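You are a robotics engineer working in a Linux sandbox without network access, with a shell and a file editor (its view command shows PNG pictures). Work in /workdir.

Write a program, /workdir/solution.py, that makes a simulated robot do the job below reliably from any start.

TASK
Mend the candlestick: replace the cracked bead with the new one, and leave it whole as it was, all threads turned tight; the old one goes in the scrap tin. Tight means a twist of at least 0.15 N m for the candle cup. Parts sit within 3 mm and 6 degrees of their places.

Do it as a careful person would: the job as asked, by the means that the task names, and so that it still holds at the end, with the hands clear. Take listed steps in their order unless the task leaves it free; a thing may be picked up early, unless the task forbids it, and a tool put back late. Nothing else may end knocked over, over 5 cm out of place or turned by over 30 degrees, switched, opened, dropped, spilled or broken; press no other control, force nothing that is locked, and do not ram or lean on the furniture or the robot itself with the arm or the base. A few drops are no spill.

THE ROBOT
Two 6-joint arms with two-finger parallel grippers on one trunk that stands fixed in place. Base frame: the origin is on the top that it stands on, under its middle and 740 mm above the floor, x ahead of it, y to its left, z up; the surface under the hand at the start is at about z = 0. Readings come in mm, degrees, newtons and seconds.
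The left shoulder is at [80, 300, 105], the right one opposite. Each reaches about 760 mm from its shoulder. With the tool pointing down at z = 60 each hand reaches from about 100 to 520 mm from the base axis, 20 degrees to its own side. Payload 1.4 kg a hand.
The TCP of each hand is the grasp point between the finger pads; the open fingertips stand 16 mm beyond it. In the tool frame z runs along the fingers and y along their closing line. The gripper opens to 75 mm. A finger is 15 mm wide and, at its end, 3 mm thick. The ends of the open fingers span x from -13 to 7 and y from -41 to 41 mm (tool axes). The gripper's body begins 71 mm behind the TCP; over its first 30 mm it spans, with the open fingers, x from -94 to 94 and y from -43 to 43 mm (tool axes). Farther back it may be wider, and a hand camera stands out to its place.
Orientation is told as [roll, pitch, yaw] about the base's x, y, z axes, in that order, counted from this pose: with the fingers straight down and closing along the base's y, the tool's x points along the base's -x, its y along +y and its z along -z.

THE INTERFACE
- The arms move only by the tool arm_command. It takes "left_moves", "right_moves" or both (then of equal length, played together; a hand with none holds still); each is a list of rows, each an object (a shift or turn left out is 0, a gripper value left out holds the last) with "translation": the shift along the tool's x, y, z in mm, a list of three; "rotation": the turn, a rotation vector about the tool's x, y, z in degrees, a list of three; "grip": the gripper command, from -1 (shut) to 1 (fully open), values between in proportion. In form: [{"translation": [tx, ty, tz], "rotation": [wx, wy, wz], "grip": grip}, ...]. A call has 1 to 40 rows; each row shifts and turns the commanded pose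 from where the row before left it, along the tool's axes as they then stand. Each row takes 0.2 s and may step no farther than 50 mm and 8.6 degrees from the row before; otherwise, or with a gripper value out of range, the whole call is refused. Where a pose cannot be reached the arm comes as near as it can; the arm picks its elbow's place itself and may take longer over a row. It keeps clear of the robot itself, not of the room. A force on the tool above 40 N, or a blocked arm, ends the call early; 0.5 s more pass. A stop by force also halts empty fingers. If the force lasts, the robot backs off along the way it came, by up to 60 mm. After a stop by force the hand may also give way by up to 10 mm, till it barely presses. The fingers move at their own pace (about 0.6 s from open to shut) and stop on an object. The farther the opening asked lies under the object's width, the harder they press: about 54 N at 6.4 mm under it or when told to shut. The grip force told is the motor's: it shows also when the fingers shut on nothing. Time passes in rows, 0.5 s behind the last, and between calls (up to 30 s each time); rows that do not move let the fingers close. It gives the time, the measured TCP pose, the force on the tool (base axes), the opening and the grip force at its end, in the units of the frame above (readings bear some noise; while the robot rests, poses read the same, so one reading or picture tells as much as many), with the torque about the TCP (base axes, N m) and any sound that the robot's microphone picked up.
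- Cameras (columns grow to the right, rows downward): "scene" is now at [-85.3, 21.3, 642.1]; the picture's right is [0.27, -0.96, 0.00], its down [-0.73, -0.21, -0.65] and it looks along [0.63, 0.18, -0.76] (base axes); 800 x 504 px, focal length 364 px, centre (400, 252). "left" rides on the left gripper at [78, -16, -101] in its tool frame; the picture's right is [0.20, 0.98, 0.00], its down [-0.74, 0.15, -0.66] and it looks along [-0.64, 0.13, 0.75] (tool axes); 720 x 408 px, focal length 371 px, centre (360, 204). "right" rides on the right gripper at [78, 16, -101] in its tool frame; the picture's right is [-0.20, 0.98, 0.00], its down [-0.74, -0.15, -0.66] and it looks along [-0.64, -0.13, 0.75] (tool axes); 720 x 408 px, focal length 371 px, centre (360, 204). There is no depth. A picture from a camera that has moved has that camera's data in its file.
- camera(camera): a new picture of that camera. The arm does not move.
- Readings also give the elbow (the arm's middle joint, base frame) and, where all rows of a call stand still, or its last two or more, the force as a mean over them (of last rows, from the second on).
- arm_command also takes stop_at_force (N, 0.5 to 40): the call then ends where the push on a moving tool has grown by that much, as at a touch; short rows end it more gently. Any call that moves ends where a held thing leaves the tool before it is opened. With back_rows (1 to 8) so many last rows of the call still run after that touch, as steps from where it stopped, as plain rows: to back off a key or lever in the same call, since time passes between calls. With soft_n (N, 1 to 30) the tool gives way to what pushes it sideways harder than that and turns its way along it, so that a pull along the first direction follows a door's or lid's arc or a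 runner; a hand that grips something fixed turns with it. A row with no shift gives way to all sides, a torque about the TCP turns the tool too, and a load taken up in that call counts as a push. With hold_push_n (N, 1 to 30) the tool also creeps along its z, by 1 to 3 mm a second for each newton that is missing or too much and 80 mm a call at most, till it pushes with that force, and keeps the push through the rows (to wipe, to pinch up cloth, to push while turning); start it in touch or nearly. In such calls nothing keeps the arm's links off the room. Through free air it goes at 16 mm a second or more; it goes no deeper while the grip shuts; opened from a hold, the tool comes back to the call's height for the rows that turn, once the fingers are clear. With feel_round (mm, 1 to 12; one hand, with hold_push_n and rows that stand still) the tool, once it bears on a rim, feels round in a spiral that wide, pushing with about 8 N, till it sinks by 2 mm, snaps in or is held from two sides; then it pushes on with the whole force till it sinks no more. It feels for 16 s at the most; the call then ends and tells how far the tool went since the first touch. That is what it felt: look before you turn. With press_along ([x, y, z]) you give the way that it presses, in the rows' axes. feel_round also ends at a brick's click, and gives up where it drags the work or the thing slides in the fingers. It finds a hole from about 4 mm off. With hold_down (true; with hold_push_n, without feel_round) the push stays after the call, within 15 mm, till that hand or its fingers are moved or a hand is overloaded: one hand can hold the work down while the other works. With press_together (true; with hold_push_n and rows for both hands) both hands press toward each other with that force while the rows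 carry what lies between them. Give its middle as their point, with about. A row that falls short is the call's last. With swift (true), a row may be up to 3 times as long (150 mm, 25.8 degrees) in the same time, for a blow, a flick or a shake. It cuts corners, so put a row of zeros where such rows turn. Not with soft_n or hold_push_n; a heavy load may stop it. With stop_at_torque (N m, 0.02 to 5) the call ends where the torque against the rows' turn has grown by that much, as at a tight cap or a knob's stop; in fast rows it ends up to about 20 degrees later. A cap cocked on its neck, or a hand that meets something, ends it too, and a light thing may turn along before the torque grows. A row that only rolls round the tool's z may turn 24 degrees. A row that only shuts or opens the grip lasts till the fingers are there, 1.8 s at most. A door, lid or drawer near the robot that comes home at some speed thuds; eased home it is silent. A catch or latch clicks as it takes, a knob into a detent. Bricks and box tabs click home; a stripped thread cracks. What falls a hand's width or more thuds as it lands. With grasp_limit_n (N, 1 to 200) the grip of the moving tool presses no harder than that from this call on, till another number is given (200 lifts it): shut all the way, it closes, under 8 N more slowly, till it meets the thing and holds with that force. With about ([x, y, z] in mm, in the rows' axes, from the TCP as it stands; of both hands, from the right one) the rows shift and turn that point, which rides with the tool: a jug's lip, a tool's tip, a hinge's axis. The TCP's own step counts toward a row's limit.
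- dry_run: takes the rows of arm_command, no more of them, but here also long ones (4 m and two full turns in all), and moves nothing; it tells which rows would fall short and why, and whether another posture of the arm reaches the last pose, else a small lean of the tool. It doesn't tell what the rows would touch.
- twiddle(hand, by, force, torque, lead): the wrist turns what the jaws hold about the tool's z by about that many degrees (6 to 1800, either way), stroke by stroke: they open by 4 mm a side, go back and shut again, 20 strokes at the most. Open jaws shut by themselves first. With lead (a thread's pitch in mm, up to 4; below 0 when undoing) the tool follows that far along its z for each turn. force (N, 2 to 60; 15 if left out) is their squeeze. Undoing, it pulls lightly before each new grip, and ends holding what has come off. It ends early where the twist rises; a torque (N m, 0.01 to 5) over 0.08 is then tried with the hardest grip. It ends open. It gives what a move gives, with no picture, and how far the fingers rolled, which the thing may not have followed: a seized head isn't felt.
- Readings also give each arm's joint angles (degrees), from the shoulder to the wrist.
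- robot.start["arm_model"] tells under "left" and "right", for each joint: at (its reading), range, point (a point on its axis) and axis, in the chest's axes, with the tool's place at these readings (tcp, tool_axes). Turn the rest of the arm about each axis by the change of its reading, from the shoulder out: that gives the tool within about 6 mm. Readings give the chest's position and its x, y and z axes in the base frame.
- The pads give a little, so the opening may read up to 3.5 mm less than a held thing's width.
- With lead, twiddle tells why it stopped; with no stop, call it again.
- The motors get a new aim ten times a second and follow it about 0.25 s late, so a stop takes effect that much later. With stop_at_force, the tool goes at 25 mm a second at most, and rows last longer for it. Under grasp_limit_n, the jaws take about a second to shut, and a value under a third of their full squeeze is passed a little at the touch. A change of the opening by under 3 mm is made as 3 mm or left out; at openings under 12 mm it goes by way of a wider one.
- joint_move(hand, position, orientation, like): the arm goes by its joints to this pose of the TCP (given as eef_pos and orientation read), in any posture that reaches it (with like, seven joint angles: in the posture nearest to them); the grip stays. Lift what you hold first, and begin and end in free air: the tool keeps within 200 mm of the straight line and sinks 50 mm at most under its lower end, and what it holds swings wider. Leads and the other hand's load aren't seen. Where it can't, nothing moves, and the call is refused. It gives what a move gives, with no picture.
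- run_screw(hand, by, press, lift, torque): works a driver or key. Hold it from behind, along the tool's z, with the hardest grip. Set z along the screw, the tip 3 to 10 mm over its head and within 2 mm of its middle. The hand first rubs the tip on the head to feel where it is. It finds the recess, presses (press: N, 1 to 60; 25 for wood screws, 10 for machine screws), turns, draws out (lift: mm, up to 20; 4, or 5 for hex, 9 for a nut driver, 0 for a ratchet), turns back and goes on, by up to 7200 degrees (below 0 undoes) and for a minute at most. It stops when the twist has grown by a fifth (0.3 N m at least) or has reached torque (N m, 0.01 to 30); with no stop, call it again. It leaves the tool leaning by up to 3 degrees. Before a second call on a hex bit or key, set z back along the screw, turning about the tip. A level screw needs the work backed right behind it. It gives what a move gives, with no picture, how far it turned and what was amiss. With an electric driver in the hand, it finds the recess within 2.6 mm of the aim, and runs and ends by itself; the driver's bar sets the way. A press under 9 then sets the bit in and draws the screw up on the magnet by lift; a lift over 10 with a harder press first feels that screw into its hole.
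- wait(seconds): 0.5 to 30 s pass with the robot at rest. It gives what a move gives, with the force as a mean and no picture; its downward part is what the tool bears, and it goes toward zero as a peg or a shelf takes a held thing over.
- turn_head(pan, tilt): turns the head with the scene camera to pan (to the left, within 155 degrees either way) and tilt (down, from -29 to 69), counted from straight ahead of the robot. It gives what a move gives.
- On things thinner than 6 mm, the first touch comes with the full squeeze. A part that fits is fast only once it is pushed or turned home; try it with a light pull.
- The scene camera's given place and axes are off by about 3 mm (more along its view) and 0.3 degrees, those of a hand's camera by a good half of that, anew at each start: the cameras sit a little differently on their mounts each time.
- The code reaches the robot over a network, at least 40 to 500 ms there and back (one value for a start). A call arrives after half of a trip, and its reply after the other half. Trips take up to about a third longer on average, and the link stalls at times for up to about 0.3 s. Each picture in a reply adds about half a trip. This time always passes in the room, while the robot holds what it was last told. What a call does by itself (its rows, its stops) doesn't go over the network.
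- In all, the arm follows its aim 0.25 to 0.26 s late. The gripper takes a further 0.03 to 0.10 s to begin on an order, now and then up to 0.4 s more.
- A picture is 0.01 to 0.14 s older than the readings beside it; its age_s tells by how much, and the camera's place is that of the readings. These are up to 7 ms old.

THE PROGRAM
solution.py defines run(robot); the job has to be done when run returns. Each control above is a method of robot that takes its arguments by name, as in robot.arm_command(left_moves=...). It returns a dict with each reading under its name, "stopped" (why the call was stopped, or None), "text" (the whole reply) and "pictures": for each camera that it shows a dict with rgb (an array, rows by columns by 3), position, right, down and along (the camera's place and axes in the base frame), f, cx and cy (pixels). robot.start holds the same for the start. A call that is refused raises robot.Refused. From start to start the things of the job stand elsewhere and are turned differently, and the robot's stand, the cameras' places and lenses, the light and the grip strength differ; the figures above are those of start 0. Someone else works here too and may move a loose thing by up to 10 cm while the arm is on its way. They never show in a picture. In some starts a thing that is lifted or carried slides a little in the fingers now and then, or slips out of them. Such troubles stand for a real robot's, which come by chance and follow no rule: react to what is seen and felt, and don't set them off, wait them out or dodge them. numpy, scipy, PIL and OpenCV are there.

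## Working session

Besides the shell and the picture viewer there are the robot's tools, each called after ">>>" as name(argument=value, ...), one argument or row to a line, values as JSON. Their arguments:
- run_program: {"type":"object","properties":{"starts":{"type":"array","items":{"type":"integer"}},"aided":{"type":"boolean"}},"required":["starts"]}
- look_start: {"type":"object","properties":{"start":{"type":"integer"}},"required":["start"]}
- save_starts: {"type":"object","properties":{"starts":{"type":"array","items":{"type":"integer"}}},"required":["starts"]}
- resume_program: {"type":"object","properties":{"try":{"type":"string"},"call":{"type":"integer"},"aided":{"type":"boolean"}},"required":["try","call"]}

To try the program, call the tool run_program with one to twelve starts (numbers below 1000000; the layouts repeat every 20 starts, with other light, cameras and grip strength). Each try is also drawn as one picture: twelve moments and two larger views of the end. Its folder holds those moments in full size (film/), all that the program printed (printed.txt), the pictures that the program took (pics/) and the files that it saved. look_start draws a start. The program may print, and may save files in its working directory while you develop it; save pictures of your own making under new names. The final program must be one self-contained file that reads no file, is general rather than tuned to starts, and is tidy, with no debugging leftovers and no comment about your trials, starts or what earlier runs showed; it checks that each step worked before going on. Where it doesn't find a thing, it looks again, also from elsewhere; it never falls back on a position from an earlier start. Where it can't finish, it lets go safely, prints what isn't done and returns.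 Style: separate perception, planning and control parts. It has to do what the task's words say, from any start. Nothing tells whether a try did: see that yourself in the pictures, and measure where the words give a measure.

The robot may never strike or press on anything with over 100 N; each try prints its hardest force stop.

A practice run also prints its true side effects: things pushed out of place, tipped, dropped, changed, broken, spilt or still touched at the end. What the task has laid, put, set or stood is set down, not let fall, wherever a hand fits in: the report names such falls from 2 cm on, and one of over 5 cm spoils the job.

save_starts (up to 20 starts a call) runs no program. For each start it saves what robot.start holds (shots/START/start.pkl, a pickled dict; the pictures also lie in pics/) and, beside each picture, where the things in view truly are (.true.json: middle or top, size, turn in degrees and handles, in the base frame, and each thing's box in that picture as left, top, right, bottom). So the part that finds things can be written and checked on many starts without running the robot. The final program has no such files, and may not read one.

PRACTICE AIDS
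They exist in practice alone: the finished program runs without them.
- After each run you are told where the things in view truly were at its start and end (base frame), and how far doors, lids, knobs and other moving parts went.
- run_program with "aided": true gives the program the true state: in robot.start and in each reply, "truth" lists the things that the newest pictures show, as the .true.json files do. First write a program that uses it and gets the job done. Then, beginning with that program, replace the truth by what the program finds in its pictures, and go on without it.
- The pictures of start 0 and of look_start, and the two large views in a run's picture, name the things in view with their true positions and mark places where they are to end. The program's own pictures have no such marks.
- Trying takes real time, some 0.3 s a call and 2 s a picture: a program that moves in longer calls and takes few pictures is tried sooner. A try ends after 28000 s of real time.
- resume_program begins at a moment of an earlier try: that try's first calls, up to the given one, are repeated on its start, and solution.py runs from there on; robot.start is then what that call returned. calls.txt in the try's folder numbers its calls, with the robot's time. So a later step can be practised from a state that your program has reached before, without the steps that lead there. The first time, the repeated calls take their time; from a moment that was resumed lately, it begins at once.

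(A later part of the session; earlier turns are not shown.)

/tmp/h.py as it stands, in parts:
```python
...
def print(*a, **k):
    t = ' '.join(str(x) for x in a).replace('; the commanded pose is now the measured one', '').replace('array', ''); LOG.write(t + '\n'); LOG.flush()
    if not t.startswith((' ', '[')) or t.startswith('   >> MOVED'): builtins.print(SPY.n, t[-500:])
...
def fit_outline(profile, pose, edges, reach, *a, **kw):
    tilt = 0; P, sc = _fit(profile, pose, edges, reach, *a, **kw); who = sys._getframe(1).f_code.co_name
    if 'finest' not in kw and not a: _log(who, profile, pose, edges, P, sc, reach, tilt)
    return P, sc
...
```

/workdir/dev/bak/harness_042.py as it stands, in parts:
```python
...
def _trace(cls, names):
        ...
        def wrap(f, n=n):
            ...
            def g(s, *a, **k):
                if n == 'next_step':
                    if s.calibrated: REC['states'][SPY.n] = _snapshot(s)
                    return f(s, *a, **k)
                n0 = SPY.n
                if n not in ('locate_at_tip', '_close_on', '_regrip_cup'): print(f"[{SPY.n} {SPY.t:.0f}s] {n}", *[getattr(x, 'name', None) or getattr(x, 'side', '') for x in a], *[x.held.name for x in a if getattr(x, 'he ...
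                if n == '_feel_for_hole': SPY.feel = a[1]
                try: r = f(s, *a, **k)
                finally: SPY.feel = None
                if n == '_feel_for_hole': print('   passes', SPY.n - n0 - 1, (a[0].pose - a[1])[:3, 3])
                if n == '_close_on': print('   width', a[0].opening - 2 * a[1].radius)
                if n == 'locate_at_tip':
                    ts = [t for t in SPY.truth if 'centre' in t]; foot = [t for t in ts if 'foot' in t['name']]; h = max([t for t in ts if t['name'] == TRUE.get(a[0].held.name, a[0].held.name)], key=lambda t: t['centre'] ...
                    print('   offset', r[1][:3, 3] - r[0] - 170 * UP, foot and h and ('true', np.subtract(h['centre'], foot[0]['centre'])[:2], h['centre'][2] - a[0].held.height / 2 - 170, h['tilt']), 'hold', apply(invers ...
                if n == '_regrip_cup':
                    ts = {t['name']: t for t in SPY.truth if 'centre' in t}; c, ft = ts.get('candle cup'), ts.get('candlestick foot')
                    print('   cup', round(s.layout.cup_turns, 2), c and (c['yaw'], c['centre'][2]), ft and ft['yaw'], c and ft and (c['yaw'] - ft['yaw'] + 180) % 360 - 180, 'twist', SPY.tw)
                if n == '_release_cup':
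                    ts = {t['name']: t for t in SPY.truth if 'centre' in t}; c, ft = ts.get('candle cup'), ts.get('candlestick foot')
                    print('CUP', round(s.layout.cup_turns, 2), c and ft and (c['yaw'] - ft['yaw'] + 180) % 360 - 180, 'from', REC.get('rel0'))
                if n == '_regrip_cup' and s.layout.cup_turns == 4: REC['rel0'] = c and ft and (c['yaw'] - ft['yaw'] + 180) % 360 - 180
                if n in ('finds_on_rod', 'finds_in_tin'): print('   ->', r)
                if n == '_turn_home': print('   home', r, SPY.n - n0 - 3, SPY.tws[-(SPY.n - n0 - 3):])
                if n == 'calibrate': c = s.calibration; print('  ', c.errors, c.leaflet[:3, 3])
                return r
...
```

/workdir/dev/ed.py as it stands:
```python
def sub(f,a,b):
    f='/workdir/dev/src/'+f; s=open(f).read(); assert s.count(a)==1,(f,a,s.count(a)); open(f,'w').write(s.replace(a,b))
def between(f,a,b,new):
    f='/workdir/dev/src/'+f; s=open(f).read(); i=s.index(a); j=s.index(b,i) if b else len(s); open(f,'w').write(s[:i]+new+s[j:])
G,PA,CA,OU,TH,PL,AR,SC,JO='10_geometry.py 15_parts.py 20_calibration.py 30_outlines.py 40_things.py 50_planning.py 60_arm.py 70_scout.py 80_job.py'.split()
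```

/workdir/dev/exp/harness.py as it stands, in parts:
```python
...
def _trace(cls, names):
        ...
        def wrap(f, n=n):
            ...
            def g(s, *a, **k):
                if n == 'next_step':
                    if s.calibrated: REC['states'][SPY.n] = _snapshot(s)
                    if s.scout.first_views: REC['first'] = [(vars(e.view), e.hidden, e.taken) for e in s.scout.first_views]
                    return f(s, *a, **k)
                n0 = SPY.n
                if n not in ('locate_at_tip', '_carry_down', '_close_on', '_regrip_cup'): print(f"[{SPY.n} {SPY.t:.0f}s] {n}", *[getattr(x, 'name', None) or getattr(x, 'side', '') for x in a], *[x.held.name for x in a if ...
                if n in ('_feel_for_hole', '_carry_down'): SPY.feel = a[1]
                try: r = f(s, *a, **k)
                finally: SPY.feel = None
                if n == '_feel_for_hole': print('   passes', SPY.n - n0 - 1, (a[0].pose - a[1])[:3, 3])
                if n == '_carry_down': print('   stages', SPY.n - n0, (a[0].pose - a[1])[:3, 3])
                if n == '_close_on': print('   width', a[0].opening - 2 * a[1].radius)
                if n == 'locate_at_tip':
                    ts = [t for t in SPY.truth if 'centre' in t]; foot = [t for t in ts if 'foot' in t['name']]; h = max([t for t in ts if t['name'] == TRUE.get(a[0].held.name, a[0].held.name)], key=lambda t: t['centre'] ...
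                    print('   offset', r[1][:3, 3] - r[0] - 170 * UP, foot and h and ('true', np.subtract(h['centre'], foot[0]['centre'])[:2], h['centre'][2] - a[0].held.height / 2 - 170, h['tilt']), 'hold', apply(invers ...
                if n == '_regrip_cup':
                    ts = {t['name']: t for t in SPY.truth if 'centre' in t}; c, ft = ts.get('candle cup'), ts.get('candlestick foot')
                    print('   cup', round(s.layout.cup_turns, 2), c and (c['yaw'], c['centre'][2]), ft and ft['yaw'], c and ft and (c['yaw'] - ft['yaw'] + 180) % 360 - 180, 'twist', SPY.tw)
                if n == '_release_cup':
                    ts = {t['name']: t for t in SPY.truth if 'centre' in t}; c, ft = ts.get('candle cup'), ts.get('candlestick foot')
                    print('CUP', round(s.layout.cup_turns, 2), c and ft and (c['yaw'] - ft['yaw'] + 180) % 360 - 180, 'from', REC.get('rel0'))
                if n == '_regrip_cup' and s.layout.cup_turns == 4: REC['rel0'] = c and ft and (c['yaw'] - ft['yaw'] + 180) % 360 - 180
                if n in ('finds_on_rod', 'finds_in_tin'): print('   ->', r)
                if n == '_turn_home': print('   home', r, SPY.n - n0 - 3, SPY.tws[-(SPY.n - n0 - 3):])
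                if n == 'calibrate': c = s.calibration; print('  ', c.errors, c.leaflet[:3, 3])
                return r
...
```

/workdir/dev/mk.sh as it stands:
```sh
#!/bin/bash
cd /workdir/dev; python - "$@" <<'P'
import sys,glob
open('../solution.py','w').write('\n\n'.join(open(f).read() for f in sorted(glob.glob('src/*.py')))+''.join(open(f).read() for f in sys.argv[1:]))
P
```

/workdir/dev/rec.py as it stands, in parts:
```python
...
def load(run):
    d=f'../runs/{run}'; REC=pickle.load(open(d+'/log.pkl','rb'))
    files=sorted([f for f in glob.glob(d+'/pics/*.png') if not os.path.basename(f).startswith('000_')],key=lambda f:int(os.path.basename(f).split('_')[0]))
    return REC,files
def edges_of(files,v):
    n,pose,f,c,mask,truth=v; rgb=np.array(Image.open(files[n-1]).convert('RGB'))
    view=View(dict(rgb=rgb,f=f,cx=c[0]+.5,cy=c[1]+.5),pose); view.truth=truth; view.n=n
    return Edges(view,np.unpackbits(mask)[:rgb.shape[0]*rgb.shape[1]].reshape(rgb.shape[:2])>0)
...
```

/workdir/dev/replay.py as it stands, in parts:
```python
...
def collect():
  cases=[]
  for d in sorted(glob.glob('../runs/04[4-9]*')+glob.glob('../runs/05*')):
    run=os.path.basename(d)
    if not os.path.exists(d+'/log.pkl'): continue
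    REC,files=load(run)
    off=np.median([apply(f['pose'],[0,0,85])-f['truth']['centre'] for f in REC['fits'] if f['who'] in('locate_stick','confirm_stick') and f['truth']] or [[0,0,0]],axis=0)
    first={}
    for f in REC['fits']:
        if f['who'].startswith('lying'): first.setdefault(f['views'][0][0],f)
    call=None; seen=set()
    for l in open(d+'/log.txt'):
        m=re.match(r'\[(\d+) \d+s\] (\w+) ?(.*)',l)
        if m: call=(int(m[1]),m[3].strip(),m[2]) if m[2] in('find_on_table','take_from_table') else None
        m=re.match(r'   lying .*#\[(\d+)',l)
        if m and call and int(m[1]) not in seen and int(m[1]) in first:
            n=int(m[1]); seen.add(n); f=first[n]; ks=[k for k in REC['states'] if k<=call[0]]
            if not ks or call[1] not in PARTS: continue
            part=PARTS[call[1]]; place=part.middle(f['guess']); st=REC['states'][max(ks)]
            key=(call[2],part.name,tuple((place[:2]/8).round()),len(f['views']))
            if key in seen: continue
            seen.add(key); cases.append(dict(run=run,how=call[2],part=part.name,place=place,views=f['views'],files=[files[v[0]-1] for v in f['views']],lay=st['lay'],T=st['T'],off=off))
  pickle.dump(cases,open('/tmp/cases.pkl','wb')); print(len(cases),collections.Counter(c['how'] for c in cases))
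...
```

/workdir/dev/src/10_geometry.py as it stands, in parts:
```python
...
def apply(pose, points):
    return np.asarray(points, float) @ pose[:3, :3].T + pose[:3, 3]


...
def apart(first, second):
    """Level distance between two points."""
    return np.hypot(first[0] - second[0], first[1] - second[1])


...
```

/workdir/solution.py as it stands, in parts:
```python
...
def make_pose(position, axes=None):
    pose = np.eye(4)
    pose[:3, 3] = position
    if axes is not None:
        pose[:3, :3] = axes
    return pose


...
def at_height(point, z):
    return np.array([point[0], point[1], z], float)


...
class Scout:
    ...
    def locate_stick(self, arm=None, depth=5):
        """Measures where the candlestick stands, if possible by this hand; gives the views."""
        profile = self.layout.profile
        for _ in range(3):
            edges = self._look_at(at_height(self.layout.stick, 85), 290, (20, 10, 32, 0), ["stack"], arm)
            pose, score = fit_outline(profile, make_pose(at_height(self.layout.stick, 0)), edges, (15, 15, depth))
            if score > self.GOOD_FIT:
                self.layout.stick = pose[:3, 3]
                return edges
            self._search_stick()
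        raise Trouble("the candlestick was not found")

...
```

```bash
cd /workdir/dev; grep -n -B12 -A8 ">> foot" ../runs/052_start55/log.txt | cut -c1-190 | head -50; grep -c ">> foot" ../runs/052*/log.txt | tr '\n' ' '
```

```text
35-   cup 3.89 (180.0, 184.0) -147.0 -33.0 twist -0.06
36-   cup 4.08 (-108.0, 185.0) -147.0 39.0 twist -0.03
37-   width -2.3000000000000007
38-[167 330s] park left candle cup
39-   confirm_part #[32] 0.49 at [266.6  82.   -0.9] d [-1.8 -2.2 -0.9] | candle cup err [-4.4 -2.  -1.1] t0 y-34.0
40-[178 345s] take_from_rod
41-   confirm_stick #[33] 0.28 at [174.9  -4.3   0.2] d [-0.3 -0.2  1.2] | candlestick foot err [-3.1 -5.3  0.2] t0 y-147.0
42-   width -2.5
43-[186 359s] park left drip pan
44-   confirm_part #[34] 0.47 at [358.4  48.8  -4.1] d [-0.4 -0.5 -4.1] | drip pan err [-2.6 -3.2 -4.4] t0 y-118.0
45-[197 374s] take_from_rod
46-   confirm_stick #[35] 0.29 at [174.9  -4.3  -0.8] d [ 0.  0. -1.] | candlestick foot err [-3.1 -5.3 -0.8] t0 y-147.0
47:   >> foot 204 [179.0, 0.0, 85.0] [177.0, 1.0, 85.0] 0
48-   width -1.1000000000000014
49-[205 389s] park left red bead
50-   confirm_part #[36] 0.53 at [431.1 103.5  -5. ] d [ 0.3  0.7 -5. ] | jasper bead err [-1.9 -2.5 -5. ] t0 y-105.0
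51-[216 405s] take_from_rod
52-   confirm_stick #[37] 0.32 at [174.7  -4.4  -0.8] d [-0.1 -0.1  0. ] | candlestick foot err [-2.3 -5.4 -0.8] t0 y-147.0
53-   width -1.8000000000000007
54-   !! 224 418.5 stopped in row 10 (left hand): the held thing left the tool None twist -0.02 w 16.8 0.0 yaw -70.8
55-SLIP ['silver collar'] [178.0, 2.6, 172.5] [([177.0, 1.0, 70.0], 0), ([177.0, 1.0, 122.0], 0)]
--
71-   width -2.1000000000000014
72-[257 497s] park left baluster
73-   confirm_part #[43] 0.42 at [374.4 -62.8  -3.8] d [-0.5 -0.5 -3.8] | silver baluster err [-4.6 -3.8 -3.8] t0 y-126.0
74-[268 512s] take_from_rod
75-   confirm_stick #[44] 0.36 at [172.7  -3.9  -0. ] d [-0.7 -0.3  0. ] | candlestick foot err [-3.3 -4.9 -0. ] t0 y-147.0
76-   width -1.8999999999999986
77-[276 530s] park left lower collar
78-   confirm_part #[45] 0.51 at [355.5 408.8  -3.8] d [-0.5  1.  -3.8] | silver collar err [-3.5  0.8 -3.8] t0 y-57.0
79-[286 546s] take_from_rod
80-   locate_stick #[46] 0.44 at [168.7   4.6   1.7] d [-4.   8.5  1.7] | candlestick foot err [-7.3  3.6  1.7] t0 y-147.0
81-   confirm_stick #[47] 0.35 at [168.9   4.6   2.9] d [0.1 0.  1.2] | candlestick foot err [-7.1  3.6  2.9] t0 y-147.0
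82-   width -1.1999999999999957
83:   >> foot 296 [177.0, 1.0, 85.0] [170.0, -10.0, 85.0] 0
84-[296 574s] put_in_tin right cracked bead
85-[308 595s] finds_in_tin
86-   box (110, 90, 28) [ 302.3 -178.2    0. ] 105 (([-10.7,   1.8]), np.float64(1.0))
87-   -> True
88-[310 595s] take_from_table new bead
89-   lying new bead tilt 0 h 0 (1.9s) #[51, 52] 0.49 at [291.2 229.6   8.8] d [-0.9  1.3  0.8] | new bead err [-7.8 -0.4  0.8] t0 y-93.0
90-   confirm_part #[53] 0.56 at [292.  228.4   8.2] d [ 0.8 -1.2 -0.6] | new bead err [-7.  -1.6  0.2] t0 y-93.0
91-   width -3.799999999999997
--
326-   cup 1.28 (-6.0, 181.0) -138.0 132.0 twist 0.02
327-   cup 1.09 (-77.0, 181.0) -138.0 61.0 twist 0.04
328-   cup 0.89 (-146.0, 181.0) -138.0 -8.0 twist 0.01
329-   cup 0.7 (143.0, 181.0) -138.0 -79.0 twist 0.1
330-   cup 0.5 (73.0, 180.0) -138.0 -149.0 twist 0.05
331-   cup 0.31 (3.0, 180.0) -138.0 141.0 twist 0.07
../runs/052_start55/log.txt:3 ../runs/052_start56/log.txt:2 ../runs/052_start57/log.txt:2 ../runs/052_start58/log.txt:5 ../runs/052_start59/log.txt:1 ../runs/052_start60/log.txt:3 ../runs/052_start61/log.txt:5 ../runs/052_start62/log.txt:3 ../runs/052_start63/log.txt:2 ../runs/052_start64/log.txt:10 ../runs/052_start65/log.txt:3 ../runs/052_start66/log.txt:3 
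```

```bash
cd /workdir/dev; cat > t70.py <<'E'
from replay import *
for d in sorted(glob.glob('../runs/04[2-7]*')+glob.glob('../runs/052*')):
    run=os.path.basename(d)
    if not os.path.exists(d+'/log.pkl'): continue
    REC,files=load(run)
    two=[apply(f['pose'],[0,0,85])-f['truth']['centre'] for f in REC['fits'] if f['who']=='locate_stick' and len(f['views'])==2 and f['truth'] and f['score']>.23]
    if not two: continue
    off=np.median(two,axis=0)
    for f in REC['fits']:
        if f['who']=='locate_stick' and len(f['views'])==1 and f['truth'] and f['score']>.23:
            e=[edges_of(files,v) for v in f['views']]; er=lambda P:round(apart(P[:3,3]-off,f['truth']['centre']),1)
            print(run,f['views'][0][0],'prior',er(f['guess']),[er(fit_outline(f['profile'],f['guess'],e,f['reach'],trust=t)[0]) for t in (0,.1,.2,.4)],round(f['score'],2))
E
./py t70.py | sed 's/np.float64//g' | head -40; for r in 58 64 61; do grep ">> foot" ../runs/052_start$r/log.txt | cut -c1-80; done
```

```text
042_start32 77 prior 2.0 [(5.5), (4.8), (4.3), (3.5)] 0.41
045_start48 25 prior 2.2 [(3.9), (3.5), (3.3), (3.1)] 0.35
045_start48 33 prior 1.4 [(3.6), (3.3), (3.3), (2.9)] 0.35
045_start48 34 prior 3.6 [(3.2), (3.2), (3.2), (3.2)] 0.35
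045_start48 42 prior 3.2 [(3.6), (3.6), (3.4), (3.4)] 0.35
045_start48 43 prior 3.6 [(3.2), (3.2), (3.2), (3.2)] 0.35
045_start48 62 prior 2.1 [(4.5), (3.7), (3.7), (3.5)] 0.44
045_start48 71 prior 7.2 [(3.2), (4.7), (4.7), (4.4)] 0.44
045_start48 72 prior 3.2 [(1.6), (2.7), (3.4), (3.4)] 0.44
045_start48 115 prior 12.7 [(4.4), (4.9), (4.9), (5.2)] 0.37
046_start52 147 prior 4.5 [(5.1), (5.1), (4.8), (4.8)] 0.34
046_start52 150 prior 5.8 [(6.1), (5.8), (5.8), (5.8)] 0.36
047_start49 48 prior 8.2 [(4.4), (4.4), (4.6), (8.2)] 0.37
052_start64 44 prior 2.1 [(5.2), (3.6), (1.1), (1.1)] 0.43
052_start64 45 prior 5.2 [(5.3), (4.8), (3.6), (3.4)] 0.43
052_start64 50 prior 5.3 [(4.9), (4.8), (4.9), (5.6)] 0.47
   >> foot 226 [390.0, 93.0, 85.0] [391.0, 95.0, 85.0] 0
   >> foot 247 [391.0, 95.0, 85.0] [389.0, 93.0, 85.0] 0
   >> foot 310 [389.0, 93.0, 85.0] [387.0, 94.0, 86.0] 1
   >> foot 311 [387.0, 94.0, 86.0] [389.0, 93.0, 85.0] 0
   >> foot 636 [389.0, 93.0, 85.0] [390.0, 95.0, 85.0] 0
   >> foot 93 [243.0, 39.0, 85.0] [243.0, 41.0, 85.0] 0
   >> foot 329 [243.0, 41.0, 85.0] [241.0, 42.0, 86.0] 2
   >> foot 330 [241.0, 42.0, 86.0] [242.0, 40.0, 85.0] 0
   >> foot 364 [242.0, 40.0, 85.0] [242.0, 42.0, 86.0] 1
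   >> foot 365 [242.0, 42.0, 86.0] [243.0, 40.0, 85.0] 0
   >> foot 427 [243.0, 40.0, 85.0] [241.0, 43.0, 87.0] 2
   >> foot 428 [241.0, 43.0, 87.0] [241.0, 43.0, 87.0] 2
   >> foot 429 [241.0, 43.0, 87.0] [243.0, 40.0, 85.0] 0
   >> foot 616 [243.0, 40.0, 85.0] [243.0, 42.0, 85.0] 0
   >> foot 708 [243.0, 42.0, 85.0] [245.0, 40.0, 85.0] 0
   >> foot 109 [226.0, -52.0, 85.0] [226.0, -50.0, 85.0] 0
   >> foot 262 [226.0, -50.0, 85.0] [224.0, -50.0, 85.0] 0
   >> foot 373 [224.0, -50.0, 85.0] [226.0, -52.0, 85.0] 0
   >> foot 544 [226.0, -52.0, 85.0] [226.0, -50.0, 85.0] 0
   >> foot 600 [226.0, -50.0, 85.0] [228.0, -49.0, 85.0] 0
```

```bash
cd /workdir/dev; cat > /tmp/e.py <<'E'
from ed import *
sub(SC,'''            pose, score = fit_outline(profile, make_pose(at_height(self.layout.stick, 0)), edges, (15, 15, depth))
''','''            pose, score = fit_outline(profile, make_pose(at_height(self.layout.stick, 0)), edges, (15, 15, depth),
                                      trust=0.2 * (len(edges) == 1))
''')
E
PYTHONPATH=. python /tmp/e.py; python - <<'E'
s=open('/workdir/dev/exp/harness.py').read()
s=s.replace("if n in ('_feel_for_hole', '_carry_down'): SPY.feel = a[1]","if n == '_feel_for_hole': SPY.feel = a[1]")
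open('/workdir/dev/exp/harness.py','w').write(s)
E
./mk.sh exp/harness.py; cp -r src bak/src_059; python -c "import ast;ast.parse(open('/workdir/solution.py').read())"
```

```text
(no output)
```

>>> run_program(
  starts=[67,68,69,70,71,72,73,74,79,82,83,88],
  aided=true,
)

```text
start 67: the program ran to its end; ended at 1302 s after 697 calls; force stops 0; side effects: none; picture: runs/059_start67/film.png
truly, at the start (base frame, mm): candlestick foot middle [318.0, 116.0, 85.0], turned -124.0 degrees; new bead middle [332.0, 298.0, 22.0], turned -101.0 degrees; silver collar middle [318.0, 116.0, 70.0], turned -124.0 degrees; silver baluster middle [318.0, 116.0, 96.0], turned -124.0 degrees; silver collar middle [318.0, 116.0, 122.0], turned -124.0 degrees; drip pan middle [318.0, 116.0, 155.0], turned -124.0 degrees; candle cup middle [318.0, 116.0, 180.0], turned -124.0 degrees; cracked bead middle [318.0, 116.0, 50.0], turned -124.0 degrees; stick tin top [263.0, -79.0, 4.0], turned -75.0 degrees; black bead pad middle [332.0, 298.0, 4.0], turned -101.0 degrees; candlestick leaflet middle [562.0, 90.0, 133.0], turned -86.0 degrees; scrap tin middle [263.0, -79.0, 14.0], turned -75.0 degrees
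truly, at the end (base frame, mm): candlestick foot middle [318.0, 116.0, 85.0], turned -122.0 degrees; new bead middle [318.0, 116.0, 50.0], turned 179.0 degrees; silver collar middle [319.0, 116.0, 70.0], turned -112.0 degrees; silver baluster middle [319.0, 116.0, 96.0], turned -121.0 degrees; silver collar middle [318.0, 116.0, 122.0], turned -84.0 degrees; jasper bead middle [318.0, 116.0, 138.0], turned -122.0 degrees; drip pan middle [318.0, 116.0, 155.0], turned -123.0 degrees; candle cup middle [318.0, 116.0, 180.0], turned 173.0 degrees; cracked bead middle [250.0, -84.0, 18.0], turned -117.0 degrees; stick tin top [263.0, -79.0, 4.0], turned -75.0 degrees; black bead pad middle [332.0, 298.0, 4.0], turned -101.0 degrees; scrap tin middle [263.0, -79.0, 14.0], turned -75.0 degrees
199 SLIP ['silver collar'] [444.8, 433.4, 80.4] [([318.0, 118.0, 70.0], 0), ([461.0, 412.0, 6.0], 0)]
199 Trouble: stopped in row 19 (left hand): the held thing left the tool.
258 SLIP ['silver collar'] [308.8, 117.3, 205.7] [([319.0, 118.0, 70.0], 0), ([400.0, 506.0, 6.0], 0)]
258 Trouble: stopped in row 28 (left hand): the held thing left the tool.
686 CUP -0.2 -65.0 from -20.0
697 The candlestick is mended, and the cracked bead is in the scrap tin.
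697 END 697 1301.4 125 cpu 83

start 68: the program ran to its end; ended at 1664 s after 704 calls; force stops 0; side effects: none; picture: runs/059_start68/film.png
truly, at the start (base frame, mm): candlestick foot middle [206.0, 147.0, 85.0], turned -117.0 degrees; new bead middle [332.0, 226.0, 22.0], turned -84.0 degrees; silver collar middle [206.0, 147.0, 70.0], turned -117.0 degrees; silver baluster middle [206.0, 147.0, 96.0], turned -117.0 degrees; silver collar middle [206.0, 147.0, 122.0], turned -117.0 degrees; drip pan middle [206.0, 147.0, 155.0], turned -117.0 degrees; candle cup middle [206.0, 147.0, 180.0], turned -117.0 degrees; cracked bead middle [206.0, 147.0, 50.0], turned -117.0 degrees; stick tin top [313.0, -186.0, 4.0], turned -104.0 degrees; black bead pad middle [332.0, 226.0, 4.0], turned -84.0 degrees; scrap tin middle [313.0, -186.0, 14.0], turned -104.0 degrees; candlestick leaflet middle [603.0, 23.0, 133.0], turned -89.0 degrees
truly, at the end (base frame, mm): candlestick foot middle [208.0, 146.0, 85.0], turned -116.0 degrees; new bead middle [208.0, 146.0, 50.0], turned -40.0 degrees; silver collar middle [208.0, 146.0, 70.0], turned -104.0 degrees; silver baluster middle [208.0, 146.0, 96.0], turned -122.0 degrees; silver collar middle [208.0, 146.0, 122.0], turned -122.0 degrees; jasper bead middle [208.0, 145.0, 138.0], turned -135.0 degrees; drip pan middle [208.0, 145.0, 155.0], turned -135.0 degrees; candle cup middle [208.0, 146.0, 180.0], turned -167.0 degrees; cracked bead middle [310.0, -188.0, 21.0], turned -164.0 degrees; stick tin top [313.0, -185.0, 4.0], turned -104.0 degrees; black bead pad middle [332.0, 226.0, 4.0], turned -84.0 degrees; scrap tin middle [313.0, -185.0, 14.0], turned -104.0 degrees
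415 Trouble: the upper collar did not find the rod.
547 Trouble: the candle cup did not find the rod.
695 CUP -0.28 -51.0 from 10.0
704 The candlestick is mended, and the cracked bead is in the scrap tin.
704 END 704 1662.6 131 cpu 80

start 69: the program ran to its end; ended at 1456 s after 738 calls; force stops 0; side effects: none; picture: runs/059_start69/film.png
truly, at the start (base frame, mm): candlestick foot middle [168.0, 94.0, 85.0], turned -119.0 degrees; new bead middle [294.0, 138.0, 22.0], turned -79.0 degrees; silver collar middle [168.0, 94.0, 70.0], turned -119.0 degrees; silver baluster middle [168.0, 94.0, 96.0], turned -119.0 degrees; silver collar middle [168.0, 94.0, 122.0], turned -119.0 degrees; drip pan middle [168.0, 94.0, 155.0], turned -119.0 degrees; candle cup middle [168.0, 94.0, 180.0], turned -119.0 degrees; cracked bead middle [168.0, 94.0, 50.0], turned -119.0 degrees; stick tin top [332.0, -237.0, 4.0], turned -96.0 degrees; scrap tin middle [332.0, -237.0, 14.0], turned -96.0 degrees; black bead pad middle [294.0, 138.0, 4.0], turned -79.0 degrees; candlestick leaflet middle [564.0, -68.0, 133.0], turned -75.0 degrees
truly, at the end (base frame, mm): candlestick foot middle [169.0, 87.0, 85.0], turned -117.0 degrees; new bead middle [169.0, 87.0, 50.0], turned -105.0 degrees; silver collar middle [170.0, 87.0, 70.0], turned -133.0 degrees; silver baluster middle [170.0, 87.0, 96.0], turned -120.0 degrees; silver collar middle [170.0, 87.0, 122.0], turned -62.0 degrees; jasper bead middle [170.0, 87.0, 138.0], turned -133.0 degrees; drip pan middle [170.0, 87.0, 155.0], turned -75.0 degrees; candle cup middle [169.0, 87.0, 180.0], turned -54.0 degrees; cracked bead middle [315.0, -238.0, 20.0], turned 101.0 degrees; stick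 tin top [332.0, -237.0, 4.0], turned -96.0 degrees; scrap tin middle [332.0, -237.0, 14.0], turned -96.0 degrees; black bead pad middle [294.0, 138.0, 4.0], turned -79.0 degrees
201    >> MOVED candle cup [365.0, 250.0, 19.0] [271.0, 229.0, 19.0] 0
208 SLIP ['silver collar'] [436.4, 276.2, 77.2] [([168.0, 95.0, 70.0], 0), ([435.0, 274.0, 6.0], 0)]
208 Trouble: stopped in row 22 (left hand): the held thing left the tool.
292 SLIP ['cracked bead'] [254.7, 441.3, 269.0] [([315.0, -238.0, 20.0], 39)]
292 Trouble: stopped in row 3 (right hand): the held thing left the tool.
503 Trouble: the candle cup is not where it was.
727 CUP -0.18 63.0 from 122.0
738 The candlestick is mended, and the cracked bead is in the scrap tin.
738 END 738 1455.7 133 cpu 114

start 70: the program ran to its end; ended at 1381 s after 668 calls; force stops 0; side effects: none; picture: runs/059_start70/film.png
truly, at the start (base frame, mm): candlestick foot middle [179.0, 68.0, 85.0], turned -118.0 degrees; new bead middle [237.0, 334.0, 22.0], turned -88.0 degrees; silver collar middle [179.0, 68.0, 70.0], turned -118.0 degrees; silver baluster middle [179.0, 68.0, 96.0], turned -118.0 degrees; silver collar middle [179.0, 68.0, 122.0], turned -118.0 degrees; drip pan middle [179.0, 68.0, 155.0], turned -118.0 degrees; candle cup middle [179.0, 68.0, 180.0], turned -118.0 degrees; cracked bead middle [179.0, 68.0, 50.0], turned -118.0 degrees; stick tin top [263.0, -135.0, 4.0], turned -59.0 degrees; black bead pad middle [237.0, 334.0, 4.0], turned -88.0 degrees; scrap tin middle [263.0, -135.0, 14.0], turned -59.0 degrees; candlestick leaflet middle [522.0, 2.0, 133.0], turned -80.0 degrees
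truly, at the end (base frame, mm): candlestick foot middle [178.0, 67.0, 85.0], turned -116.0 degrees; new bead middle [178.0, 66.0, 50.0], turned 77.0 degrees; silver collar middle [178.0, 66.0, 70.0], turned -148.0 degrees; silver baluster middle [178.0, 66.0, 96.0], turned -121.0 degrees; silver collar middle [178.0, 66.0, 122.0], turned -90.0 degrees; jasper bead middle [178.0, 66.0, 138.0], turned -90.0 degrees; drip pan middle [178.0, 66.0, 155.0], turned -88.0 degrees; candle cup middle [178.0, 67.0, 180.0], turned -140.0 degrees; cracked bead middle [247.0, -141.0, 18.0], turned -176.0 degrees; stick tin top [263.0, -135.0, 4.0], turned -59.0 degrees; black bead pad middle [237.0, 334.0, 4.0], turned -88.0 degrees; scrap tin middle [263.0, -135.0, 14.0], turned -59.0 degrees
655 CUP -0.08 -24.0 from 25.0
668 The candlestick is mended, and the cracked bead is in the scrap tin.
668 END 668 1379.8 120 cpu 77

start 71: the program ran to its end; ended at 1641 s after 716 calls; force stops 0; side effects: none; picture: runs/059_start71/film.png
truly, at the start (base frame, mm): candlestick foot middle [202.0, 73.0, 85.0], turned -68.0 degrees; new bead middle [275.0, 310.0, 22.0], turned -90.0 degrees; silver collar middle [202.0, 73.0, 70.0], turned -68.0 degrees; silver baluster middle [202.0, 73.0, 96.0], turned -68.0 degrees; silver collar middle [202.0, 73.0, 122.0], turned -68.0 degrees; drip pan middle [202.0, 73.0, 155.0], turned -68.0 degrees; candle cup middle [202.0, 73.0, 180.0], turned -68.0 degrees; cracked bead middle [202.0, 73.0, 50.0], turned -68.0 degrees; stick tin top [323.0, -113.0, 4.0], turned -98.0 degrees; black bead pad middle [275.0, 310.0, 4.0], turned -90.0 degrees; candlestick leaflet middle [534.0, 188.0, 133.0], turned -81.0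 degrees; scrap tin middle [323.0, -113.0, 14.0], turned -98.0 degrees
truly, at the end (base frame, mm): candlestick foot middle [204.0, 68.0, 85.0], turned -67.0 degrees; new bead middle [205.0, 69.0, 50.0], turned 88.0 degrees; silver collar middle [204.0, 69.0, 70.0], turned -99.0 degrees; silver baluster middle [205.0, 68.0, 96.0], turned -62.0 degrees; silver collar middle [205.0, 68.0, 122.0], turned -65.0 degrees; jasper bead middle [204.0, 68.0, 138.0], turned -37.0 degrees; drip pan middle [204.0, 68.0, 155.0], turned 16.0 degrees; candle cup middle [204.0, 68.0, 180.0], turned -107.0 degrees; cracked bead middle [307.0, -120.0, 18.0], turned -100.0 degrees; stick tin top [323.0, -113.0, 4.0], turned -98.0 degrees; black bead pad middle [275.0, 310.0, 4.0], turned -90.0 degrees; candlestick leaflet middle [534.0, 188.0, 133.0], turned -81.0 degrees; scrap tin middle [323.0, -113.0, 14.0], turned -98.0 degrees
383 SLIP ['silver baluster'] [207.4, 555.7, 90.8] [([222.0, 543.0, 20.0], 0)]
383 Trouble: stopped in row 7 (left hand): the held thing left the tool.
506 Trouble: the drip pan is not where it was.
701 CUP -0.18 -40.0 from 10.0
716 The candlestick is mended, and the cracked bead is in the scrap tin.
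716 END 716 1639.4 127 cpu 131

start 72: the program ran to its end; ended at 1534 s after 659 calls; force stops 0; side effects: none; picture: runs/059_start72/film.png
truly, at the start (base frame, mm): candlestick foot middle [235.0, 59.0, 85.0], turned -77.0 degrees; new bead middle [205.0, 332.0, 22.0], turned -91.0 degrees; silver collar middle [235.0, 59.0, 70.0], turned -77.0 degrees; silver baluster middle [235.0, 59.0, 96.0], turned -77.0 degrees; silver collar middle [235.0, 59.0, 122.0], turned -77.0 degrees; drip pan middle [235.0, 59.0, 155.0], turned -77.0 degrees; candle cup middle [235.0, 59.0, 180.0], turned -77.0 degrees; cracked bead middle [235.0, 59.0, 50.0], turned -77.0 degrees; stick tin top [223.0, -110.0, 4.0], turned -93.0 degrees; black bead pad middle [205.0, 332.0, 4.0], turned -91.0 degrees; candlestick leaflet middle [495.0, 72.0, 133.0], turned -94.0 degrees; scrap tin middle [223.0, -110.0, 14.0], turned -93.0 degrees
truly, at the end (base frame, mm): candlestick foot middle [234.0, 58.0, 85.0], turned -77.0 degrees; new bead middle [235.0, 58.0, 50.0], turned 80.0 degrees; silver collar middle [235.0, 58.0, 70.0], turned -89.0 degrees; silver baluster middle [235.0, 58.0, 96.0], turned -74.0 degrees; silver collar middle [235.0, 58.0, 122.0], turned -73.0 degrees; jasper bead middle [235.0, 58.0, 138.0], turned -91.0 degrees; drip pan middle [235.0, 58.0, 155.0], turned -63.0 degrees; candle cup middle [234.0, 58.0, 180.0], turned -136.0 degrees; cracked bead middle [218.0, -106.0, 21.0], turned -90.0 degrees; stick tin top [223.0, -110.0, 4.0], turned -93.0 degrees; black bead pad middle [206.0, 333.0, 4.0], turned -91.0 degrees; scrap tin middle [223.0, -110.0, 14.0], turned -93.0 degrees
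234 SLIP ['silver collar'] [225.8, 55.1, 124.9] [([235.0, 60.0, 70.0], 0), ([299.0, 519.0, 6.0], 0)]
234 Trouble: stopped in row 9 (left hand): the held thing left the tool.
645 CUP -0.21 -59.0 from -9.0
659 The candlestick is mended, and the cracked bead is in the scrap tin.
659 END 659 1532.2 121 cpu 91

start 73: the program ran to its end; ended at 1549 s after 773 calls; force stops 0; side effects: none; picture: runs/059_start73/film.png
truly, at the start (base frame, mm): candlestick foot middle [342.0, 137.0, 85.0], turned -89.0 degrees; new bead middle [274.0, 251.0, 22.0], turned -79.0 degrees; silver collar middle [342.0, 137.0, 70.0], turned -89.0 degrees; silver baluster middle [342.0, 137.0, 96.0], turned -89.0 degrees; silver collar middle [342.0, 137.0, 122.0], turned -89.0 degrees; drip pan middle [342.0, 137.0, 155.0], turned -89.0 degrees; candle cup middle [342.0, 137.0, 180.0], turned -89.0 degrees; cracked bead middle [342.0, 137.0, 50.0], turned -89.0 degrees; stick tin top [266.0, -119.0, 4.0], turned -99.0 degrees; black bead pad middle [274.0, 251.0, 4.0], turned -79.0 degrees; candlestick leaflet middle [543.0, 103.0, 133.0], turned -81.0 degrees; scrap tin middle [266.0, -119.0, 14.0], turned -99.0 degrees
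truly, at the end (base frame, mm): candlestick foot middle [341.0, 133.0, 85.0], turned -87.0 degrees; new bead middle [341.0, 133.0, 50.0], turned -153.0 degrees; silver collar middle [342.0, 133.0, 70.0], turned -87.0 degrees; silver baluster middle [342.0, 133.0, 96.0], turned -87.0 degrees; silver collar middle [342.0, 133.0, 122.0], turned -88.0 degrees; jasper bead middle [342.0, 133.0, 138.0], turned -88.0 degrees; drip pan middle [341.0, 133.0, 155.0], turned -89.0 degrees; candle cup middle [341.0, 133.0, 180.0], turned 123.0 degrees; cracked bead middle [260.0, -127.0, 18.0], turned -92.0 degrees; stick tin top [266.0, -119.0, 4.0], turned -99.0 degrees; black bead pad middle [274.0, 252.0, 4.0], turned -79.0 degrees; scrap tin middle [266.0, -119.0, 14.0], turned -99.0 degrees
191    >> MOVED candle cup [373.0, 331.0, 19.0] [378.0, 278.0, 19.0] 0
471 Trouble: the candle cup is not where it was.
521 Trouble: the candle cup did not find the rod.
552 SLIP ['candle cup'] [369.2, 309.5, 152.1] [([364.0, 368.0, 16.0], 84)]
552 Trouble: stopped in row 5 (left hand): the held thing left the tool.
622 Trouble: the candle cup did not find the rod.
762 CUP -0.23 -150.0 from -89.0
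773 The candlestick is mended, and the cracked bead is in the scrap tin.
773 END 773 1548.0 148 cpu 116

start 74: the program ran to its end; ended at 1551 s after 662 calls; force stops 0; side effects: none; picture: runs/059_start74/film.png
truly, at the start (base frame, mm): candlestick foot middle [294.0, 161.0, 85.0], turned -28.0 degrees; new bead middle [255.0, 282.0, 22.0], turned -82.0 degrees; silver collar middle [294.0, 161.0, 70.0], turned -28.0 degrees; silver baluster middle [294.0, 161.0, 96.0], turned -28.0 degrees; silver collar middle [294.0, 161.0, 122.0], turned -28.0 degrees; drip pan middle [294.0, 161.0, 155.0], turned -28.0 degrees; candle cup middle [294.0, 161.0, 180.0], turned -28.0 degrees; cracked bead middle [294.0, 161.0, 50.0], turned -28.0 degrees; stick tin top [277.0, -188.0, 4.0], turned -95.0 degrees; black bead pad middle [255.0, 282.0, 4.0], turned -82.0 degrees; scrap tin middle [277.0, -188.0, 14.0], turned -95.0 degrees; candlestick leaflet middle [522.0, -37.0, 133.0], turned -96.0 degrees
truly, at the end (base frame, mm): candlestick foot middle [297.0, 161.0, 85.0], turned -36.0 degrees; new bead middle [297.0, 161.0, 50.0], turned -131.0 degrees; silver collar middle [298.0, 161.0, 70.0], turned 24.0 degrees; silver baluster middle [298.0, 161.0, 96.0], turned -40.0 degrees; silver collar middle [297.0, 161.0, 122.0], turned -41.0 degrees; jasper bead middle [298.0, 161.0, 138.0], turned -23.0 degrees; drip pan middle [298.0, 161.0, 155.0], turned -54.0 degrees; candle cup middle [297.0, 161.0, 180.0], turned -90.0 degrees; cracked bead middle [267.0, -191.0, 18.0], turned -69.0 degrees; stick tin top [277.0, -188.0, 4.0], turned -95.0 degrees; black bead pad middle [255.0, 282.0, 4.0], turned -82.0 degrees; scrap tin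 middle [277.0, -188.0, 14.0], turned -95.0 degrees
480 Trouble: the drip pan is not seen in the jaws.
650 CUP -0.24 -54.0 from 8.0
662 The candlestick is mended, and the cracked bead is in the scrap tin.
662 END 662 1548.9 128 cpu 79

start 79: the program ran to its end; ended at 1213 s after 592 calls; force stops 0; side effects: none; picture: runs/059_start79/film.png
truly, at the start (base frame, mm): candlestick foot middle [322.0, 50.0, 85.0], turned -84.0 degrees; new bead middle [232.0, 313.0, 22.0], turned -91.0 degrees; silver collar middle [322.0, 50.0, 70.0], turned -84.0 degrees; silver baluster middle [322.0, 50.0, 96.0], turned -84.0 degrees; silver collar middle [322.0, 50.0, 122.0], turned -84.0 degrees; drip pan middle [322.0, 50.0, 155.0], turned -84.0 degrees; candle cup middle [322.0, 50.0, 180.0], turned -84.0 degrees; cracked bead middle [322.0, 50.0, 50.0], turned -84.0 degrees; stick tin top [197.0, -137.0, 4.0], turned -116.0 degrees; black bead pad middle [232.0, 313.0, 4.0], turned -91.0 degrees; candlestick leaflet middle [511.0, 117.0, 133.0], turned -88.0 degrees; scrap tin middle [197.0, -137.0, 14.0], turned -116.0 degrees
truly, at the end (base frame, mm): candlestick foot middle [321.0, 49.0, 85.0], turned -81.0 degrees; new bead middle [321.0, 49.0, 50.0], turned -126.0 degrees; silver collar middle [321.0, 49.0, 70.0], turned -85.0 degrees; silver baluster middle [321.0, 49.0, 96.0], turned -91.0 degrees; silver collar middle [321.0, 49.0, 122.0], turned -85.0 degrees; jasper bead middle [321.0, 49.0, 138.0], turned -85.0 degrees; drip pan middle [321.0, 49.0, 155.0], turned -67.0 degrees; candle cup middle [321.0, 49.0, 180.0], turned -147.0 degrees; cracked bead middle [185.0, -140.0, 18.0], turned -85.0 degrees; stick tin top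 [198.0, -137.0, 4.0], turned -116.0 degrees; black bead pad middle [232.0, 313.0, 4.0], turned -91.0 degrees; scrap tin middle [198.0, -137.0, 14.0], turned -116.0 degrees; candlestick leaflet middle [511.0, 117.0, 133.0], turned -88.0 degrees
581 CUP -0.2 -66.0 from -7.0
592 The candlestick is mended, and the cracked bead is in the scrap tin.
592 END 592 1211.7 113 cpu 67

start 82: the program ran to its end; ended at 1601 s after 676 calls; force stops 0; side effects: none; picture: runs/059_start82/film.png
truly, at the start (base frame, mm): candlestick foot middle [193.0, 152.0, 85.0], turned -61.0 degrees; new bead middle [256.0, 341.0, 22.0], turned -85.0 degrees; silver collar middle [193.0, 152.0, 70.0], turned -61.0 degrees; silver baluster middle [193.0, 152.0, 96.0], turned -61.0 degrees; silver collar middle [193.0, 152.0, 122.0], turned -61.0 degrees; drip pan middle [193.0, 152.0, 155.0], turned -61.0 degrees; candle cup middle [193.0, 152.0, 180.0], turned -61.0 degrees; cracked bead middle [193.0, 152.0, 50.0], turned -61.0 degrees; stick tin top [332.0, -65.0, 4.0], turned -66.0 degrees; black bead pad middle [256.0, 341.0, 4.0], turned -85.0 degrees; candlestick leaflet middle [553.0, 174.0, 133.0], turned -98.0 degrees; scrap tin middle [332.0, -65.0, 14.0], turned -66.0 degrees
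truly, at the end (base frame, mm): candlestick foot middle [197.0, 147.0, 85.0], turned -51.0 degrees; new bead middle [197.0, 147.0, 50.0], turned -20.0 degrees; silver collar middle [198.0, 147.0, 70.0], turned -62.0 degrees; silver baluster middle [198.0, 147.0, 96.0], turned -62.0 degrees; silver collar middle [198.0, 147.0, 122.0], turned -60.0 degrees; jasper bead middle [198.0, 147.0, 138.0], turned -75.0 degrees; drip pan middle [198.0, 147.0, 155.0], turned -45.0 degrees; candle cup middle [197.0, 147.0, 180.0], turned -88.0 degrees; cracked bead middle [321.0, -68.0, 18.0], turned -94.0 degrees; stick tin top [332.0, -65.0, 4.0], turned -66.0 degrees; black bead pad middle [256.0, 341.0, 4.0], turned -85.0 degrees; candlestick leaflet middle [553.0, 174.0, 133.0], turned -98.0 degrees
298 SLIP ['new bead'] [359.8, 126.2, 84.8] [([357.0, 167.0, 17.0], 38)]
298 Trouble: stopped in row 15 (left hand): the held thing left the tool.
666 CUP -0.2 -37.0 from 14.0
676 The candlestick is mended, and the cracked bead is in the scrap tin.
676 END 676 1599.1 118 cpu 96

start 83: the program ran to its end; ended at 1498 s after 702 calls; force stops 0; side effects: none; picture: runs/059_start83/film.png
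truly, at the start (base frame, mm): candlestick foot middle [127.0, 107.0, 85.0], turned -104.0 degrees; silver collar middle [127.0, 107.0, 70.0], turned -104.0 degrees; silver baluster middle [127.0, 107.0, 96.0], turned -104.0 degrees; drip pan middle [127.0, 107.0, 155.0], turned -104.0 degrees; candle cup middle [127.0, 107.0, 180.0], turned -104.0 degrees; cracked bead middle [127.0, 107.0, 50.0], turned -104.0 degrees; stick tin top [204.0, -48.0, 4.0], turned -117.0 degrees; candlestick leaflet middle [470.0, 174.0, 133.0], turned -104.0 degrees; black bead pad middle [199.0, 367.0, 4.0], turned -92.0 degrees; scrap tin middle [204.0, -48.0, 14.0], turned -117.0 degrees
truly, at the end (base frame, mm): candlestick foot middle [124.0, 106.0, 85.0], turned -105.0 degrees; new bead middle [124.0, 106.0, 50.0], turned 120.0 degrees; silver collar middle [124.0, 106.0, 70.0], turned 180.0 degrees; silver baluster middle [124.0, 106.0, 96.0], turned -106.0 degrees; silver collar middle [125.0, 106.0, 122.0], turned -151.0 degrees; jasper bead middle [125.0, 106.0, 138.0], turned -152.0 degrees; drip pan middle [125.0, 106.0, 155.0], turned -136.0 degrees; candle cup middle [124.0, 106.0, 180.0], turned -159.0 degrees; cracked bead middle [199.0, -53.0, 21.0], turned -138.0 degrees; stick tin top [204.0, -48.0, 4.0], turned -117.0 degrees; black bead pad middle [199.0, 367.0, 4.0], turned -92.0 degrees; candlestick leaflet middle [470.0, 174.0, 133.0], turned -104.0 degrees
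692 CUP -0.17 -54.0 from 1.0
702 The candlestick is mended, and the cracked bead is in the scrap tin.
702 END 702 1497.3 120 cpu 69

start 88: the program ran to its end; ended at 1280 s after 648 calls; force stops 0; side effects: none; picture: runs/059_start88/film.png
truly, at the start (base frame, mm): candlestick foot middle [206.0, 147.0, 85.0], turned -117.0 degrees; new bead middle [332.0, 226.0, 22.0], turned -84.0 degrees; silver collar middle [206.0, 147.0, 70.0], turned -117.0 degrees; silver baluster middle [206.0, 147.0, 96.0], turned -117.0 degrees; silver collar middle [206.0, 147.0, 122.0], turned -117.0 degrees; drip pan middle [206.0, 147.0, 155.0], turned -117.0 degrees; candle cup middle [206.0, 147.0, 180.0], turned -117.0 degrees; cracked bead middle [206.0, 147.0, 50.0], turned -117.0 degrees; stick tin top [313.0, -186.0, 4.0], turned -104.0 degrees; black bead pad middle [332.0, 226.0, 4.0], turned -84.0 degrees; scrap tin middle [313.0, -186.0, 14.0], turned -104.0 degrees; candlestick leaflet middle [603.0, 23.0, 133.0], turned -89.0 degrees
truly, at the end (base frame, mm): candlestick foot middle [207.0, 149.0, 85.0], turned -117.0 degrees; new bead middle [207.0, 149.0, 50.0], turned -40.0 degrees; silver collar middle [207.0, 149.0, 70.0], turned -103.0 degrees; silver baluster middle [207.0, 149.0, 96.0], turned -119.0 degrees; silver collar middle [207.0, 149.0, 122.0], turned -119.0 degrees; jasper bead middle [207.0, 149.0, 138.0], turned -148.0 degrees; drip pan middle [207.0, 149.0, 155.0], turned -133.0 degrees; candle cup middle [207.0, 149.0, 180.0], turned -174.0 degrees; cracked bead middle [311.0, -183.0, 20.0], turned -172.0 degrees; stick tin top [313.0, -185.0, 4.0], turned -104.0 degrees; black bead pad middle [332.0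, 226.0, 4.0], turned -84.0 degrees; scrap tin middle [313.0, -185.0, 14.0], turned -104.0 degrees
499 Trouble: the candle cup did not find the rod.
639 CUP -0.2 -57.0 from -4.0
648 The candlestick is mended, and the cracked bead is in the scrap tin.
648 END 648 1278.9 120 cpu 72
```

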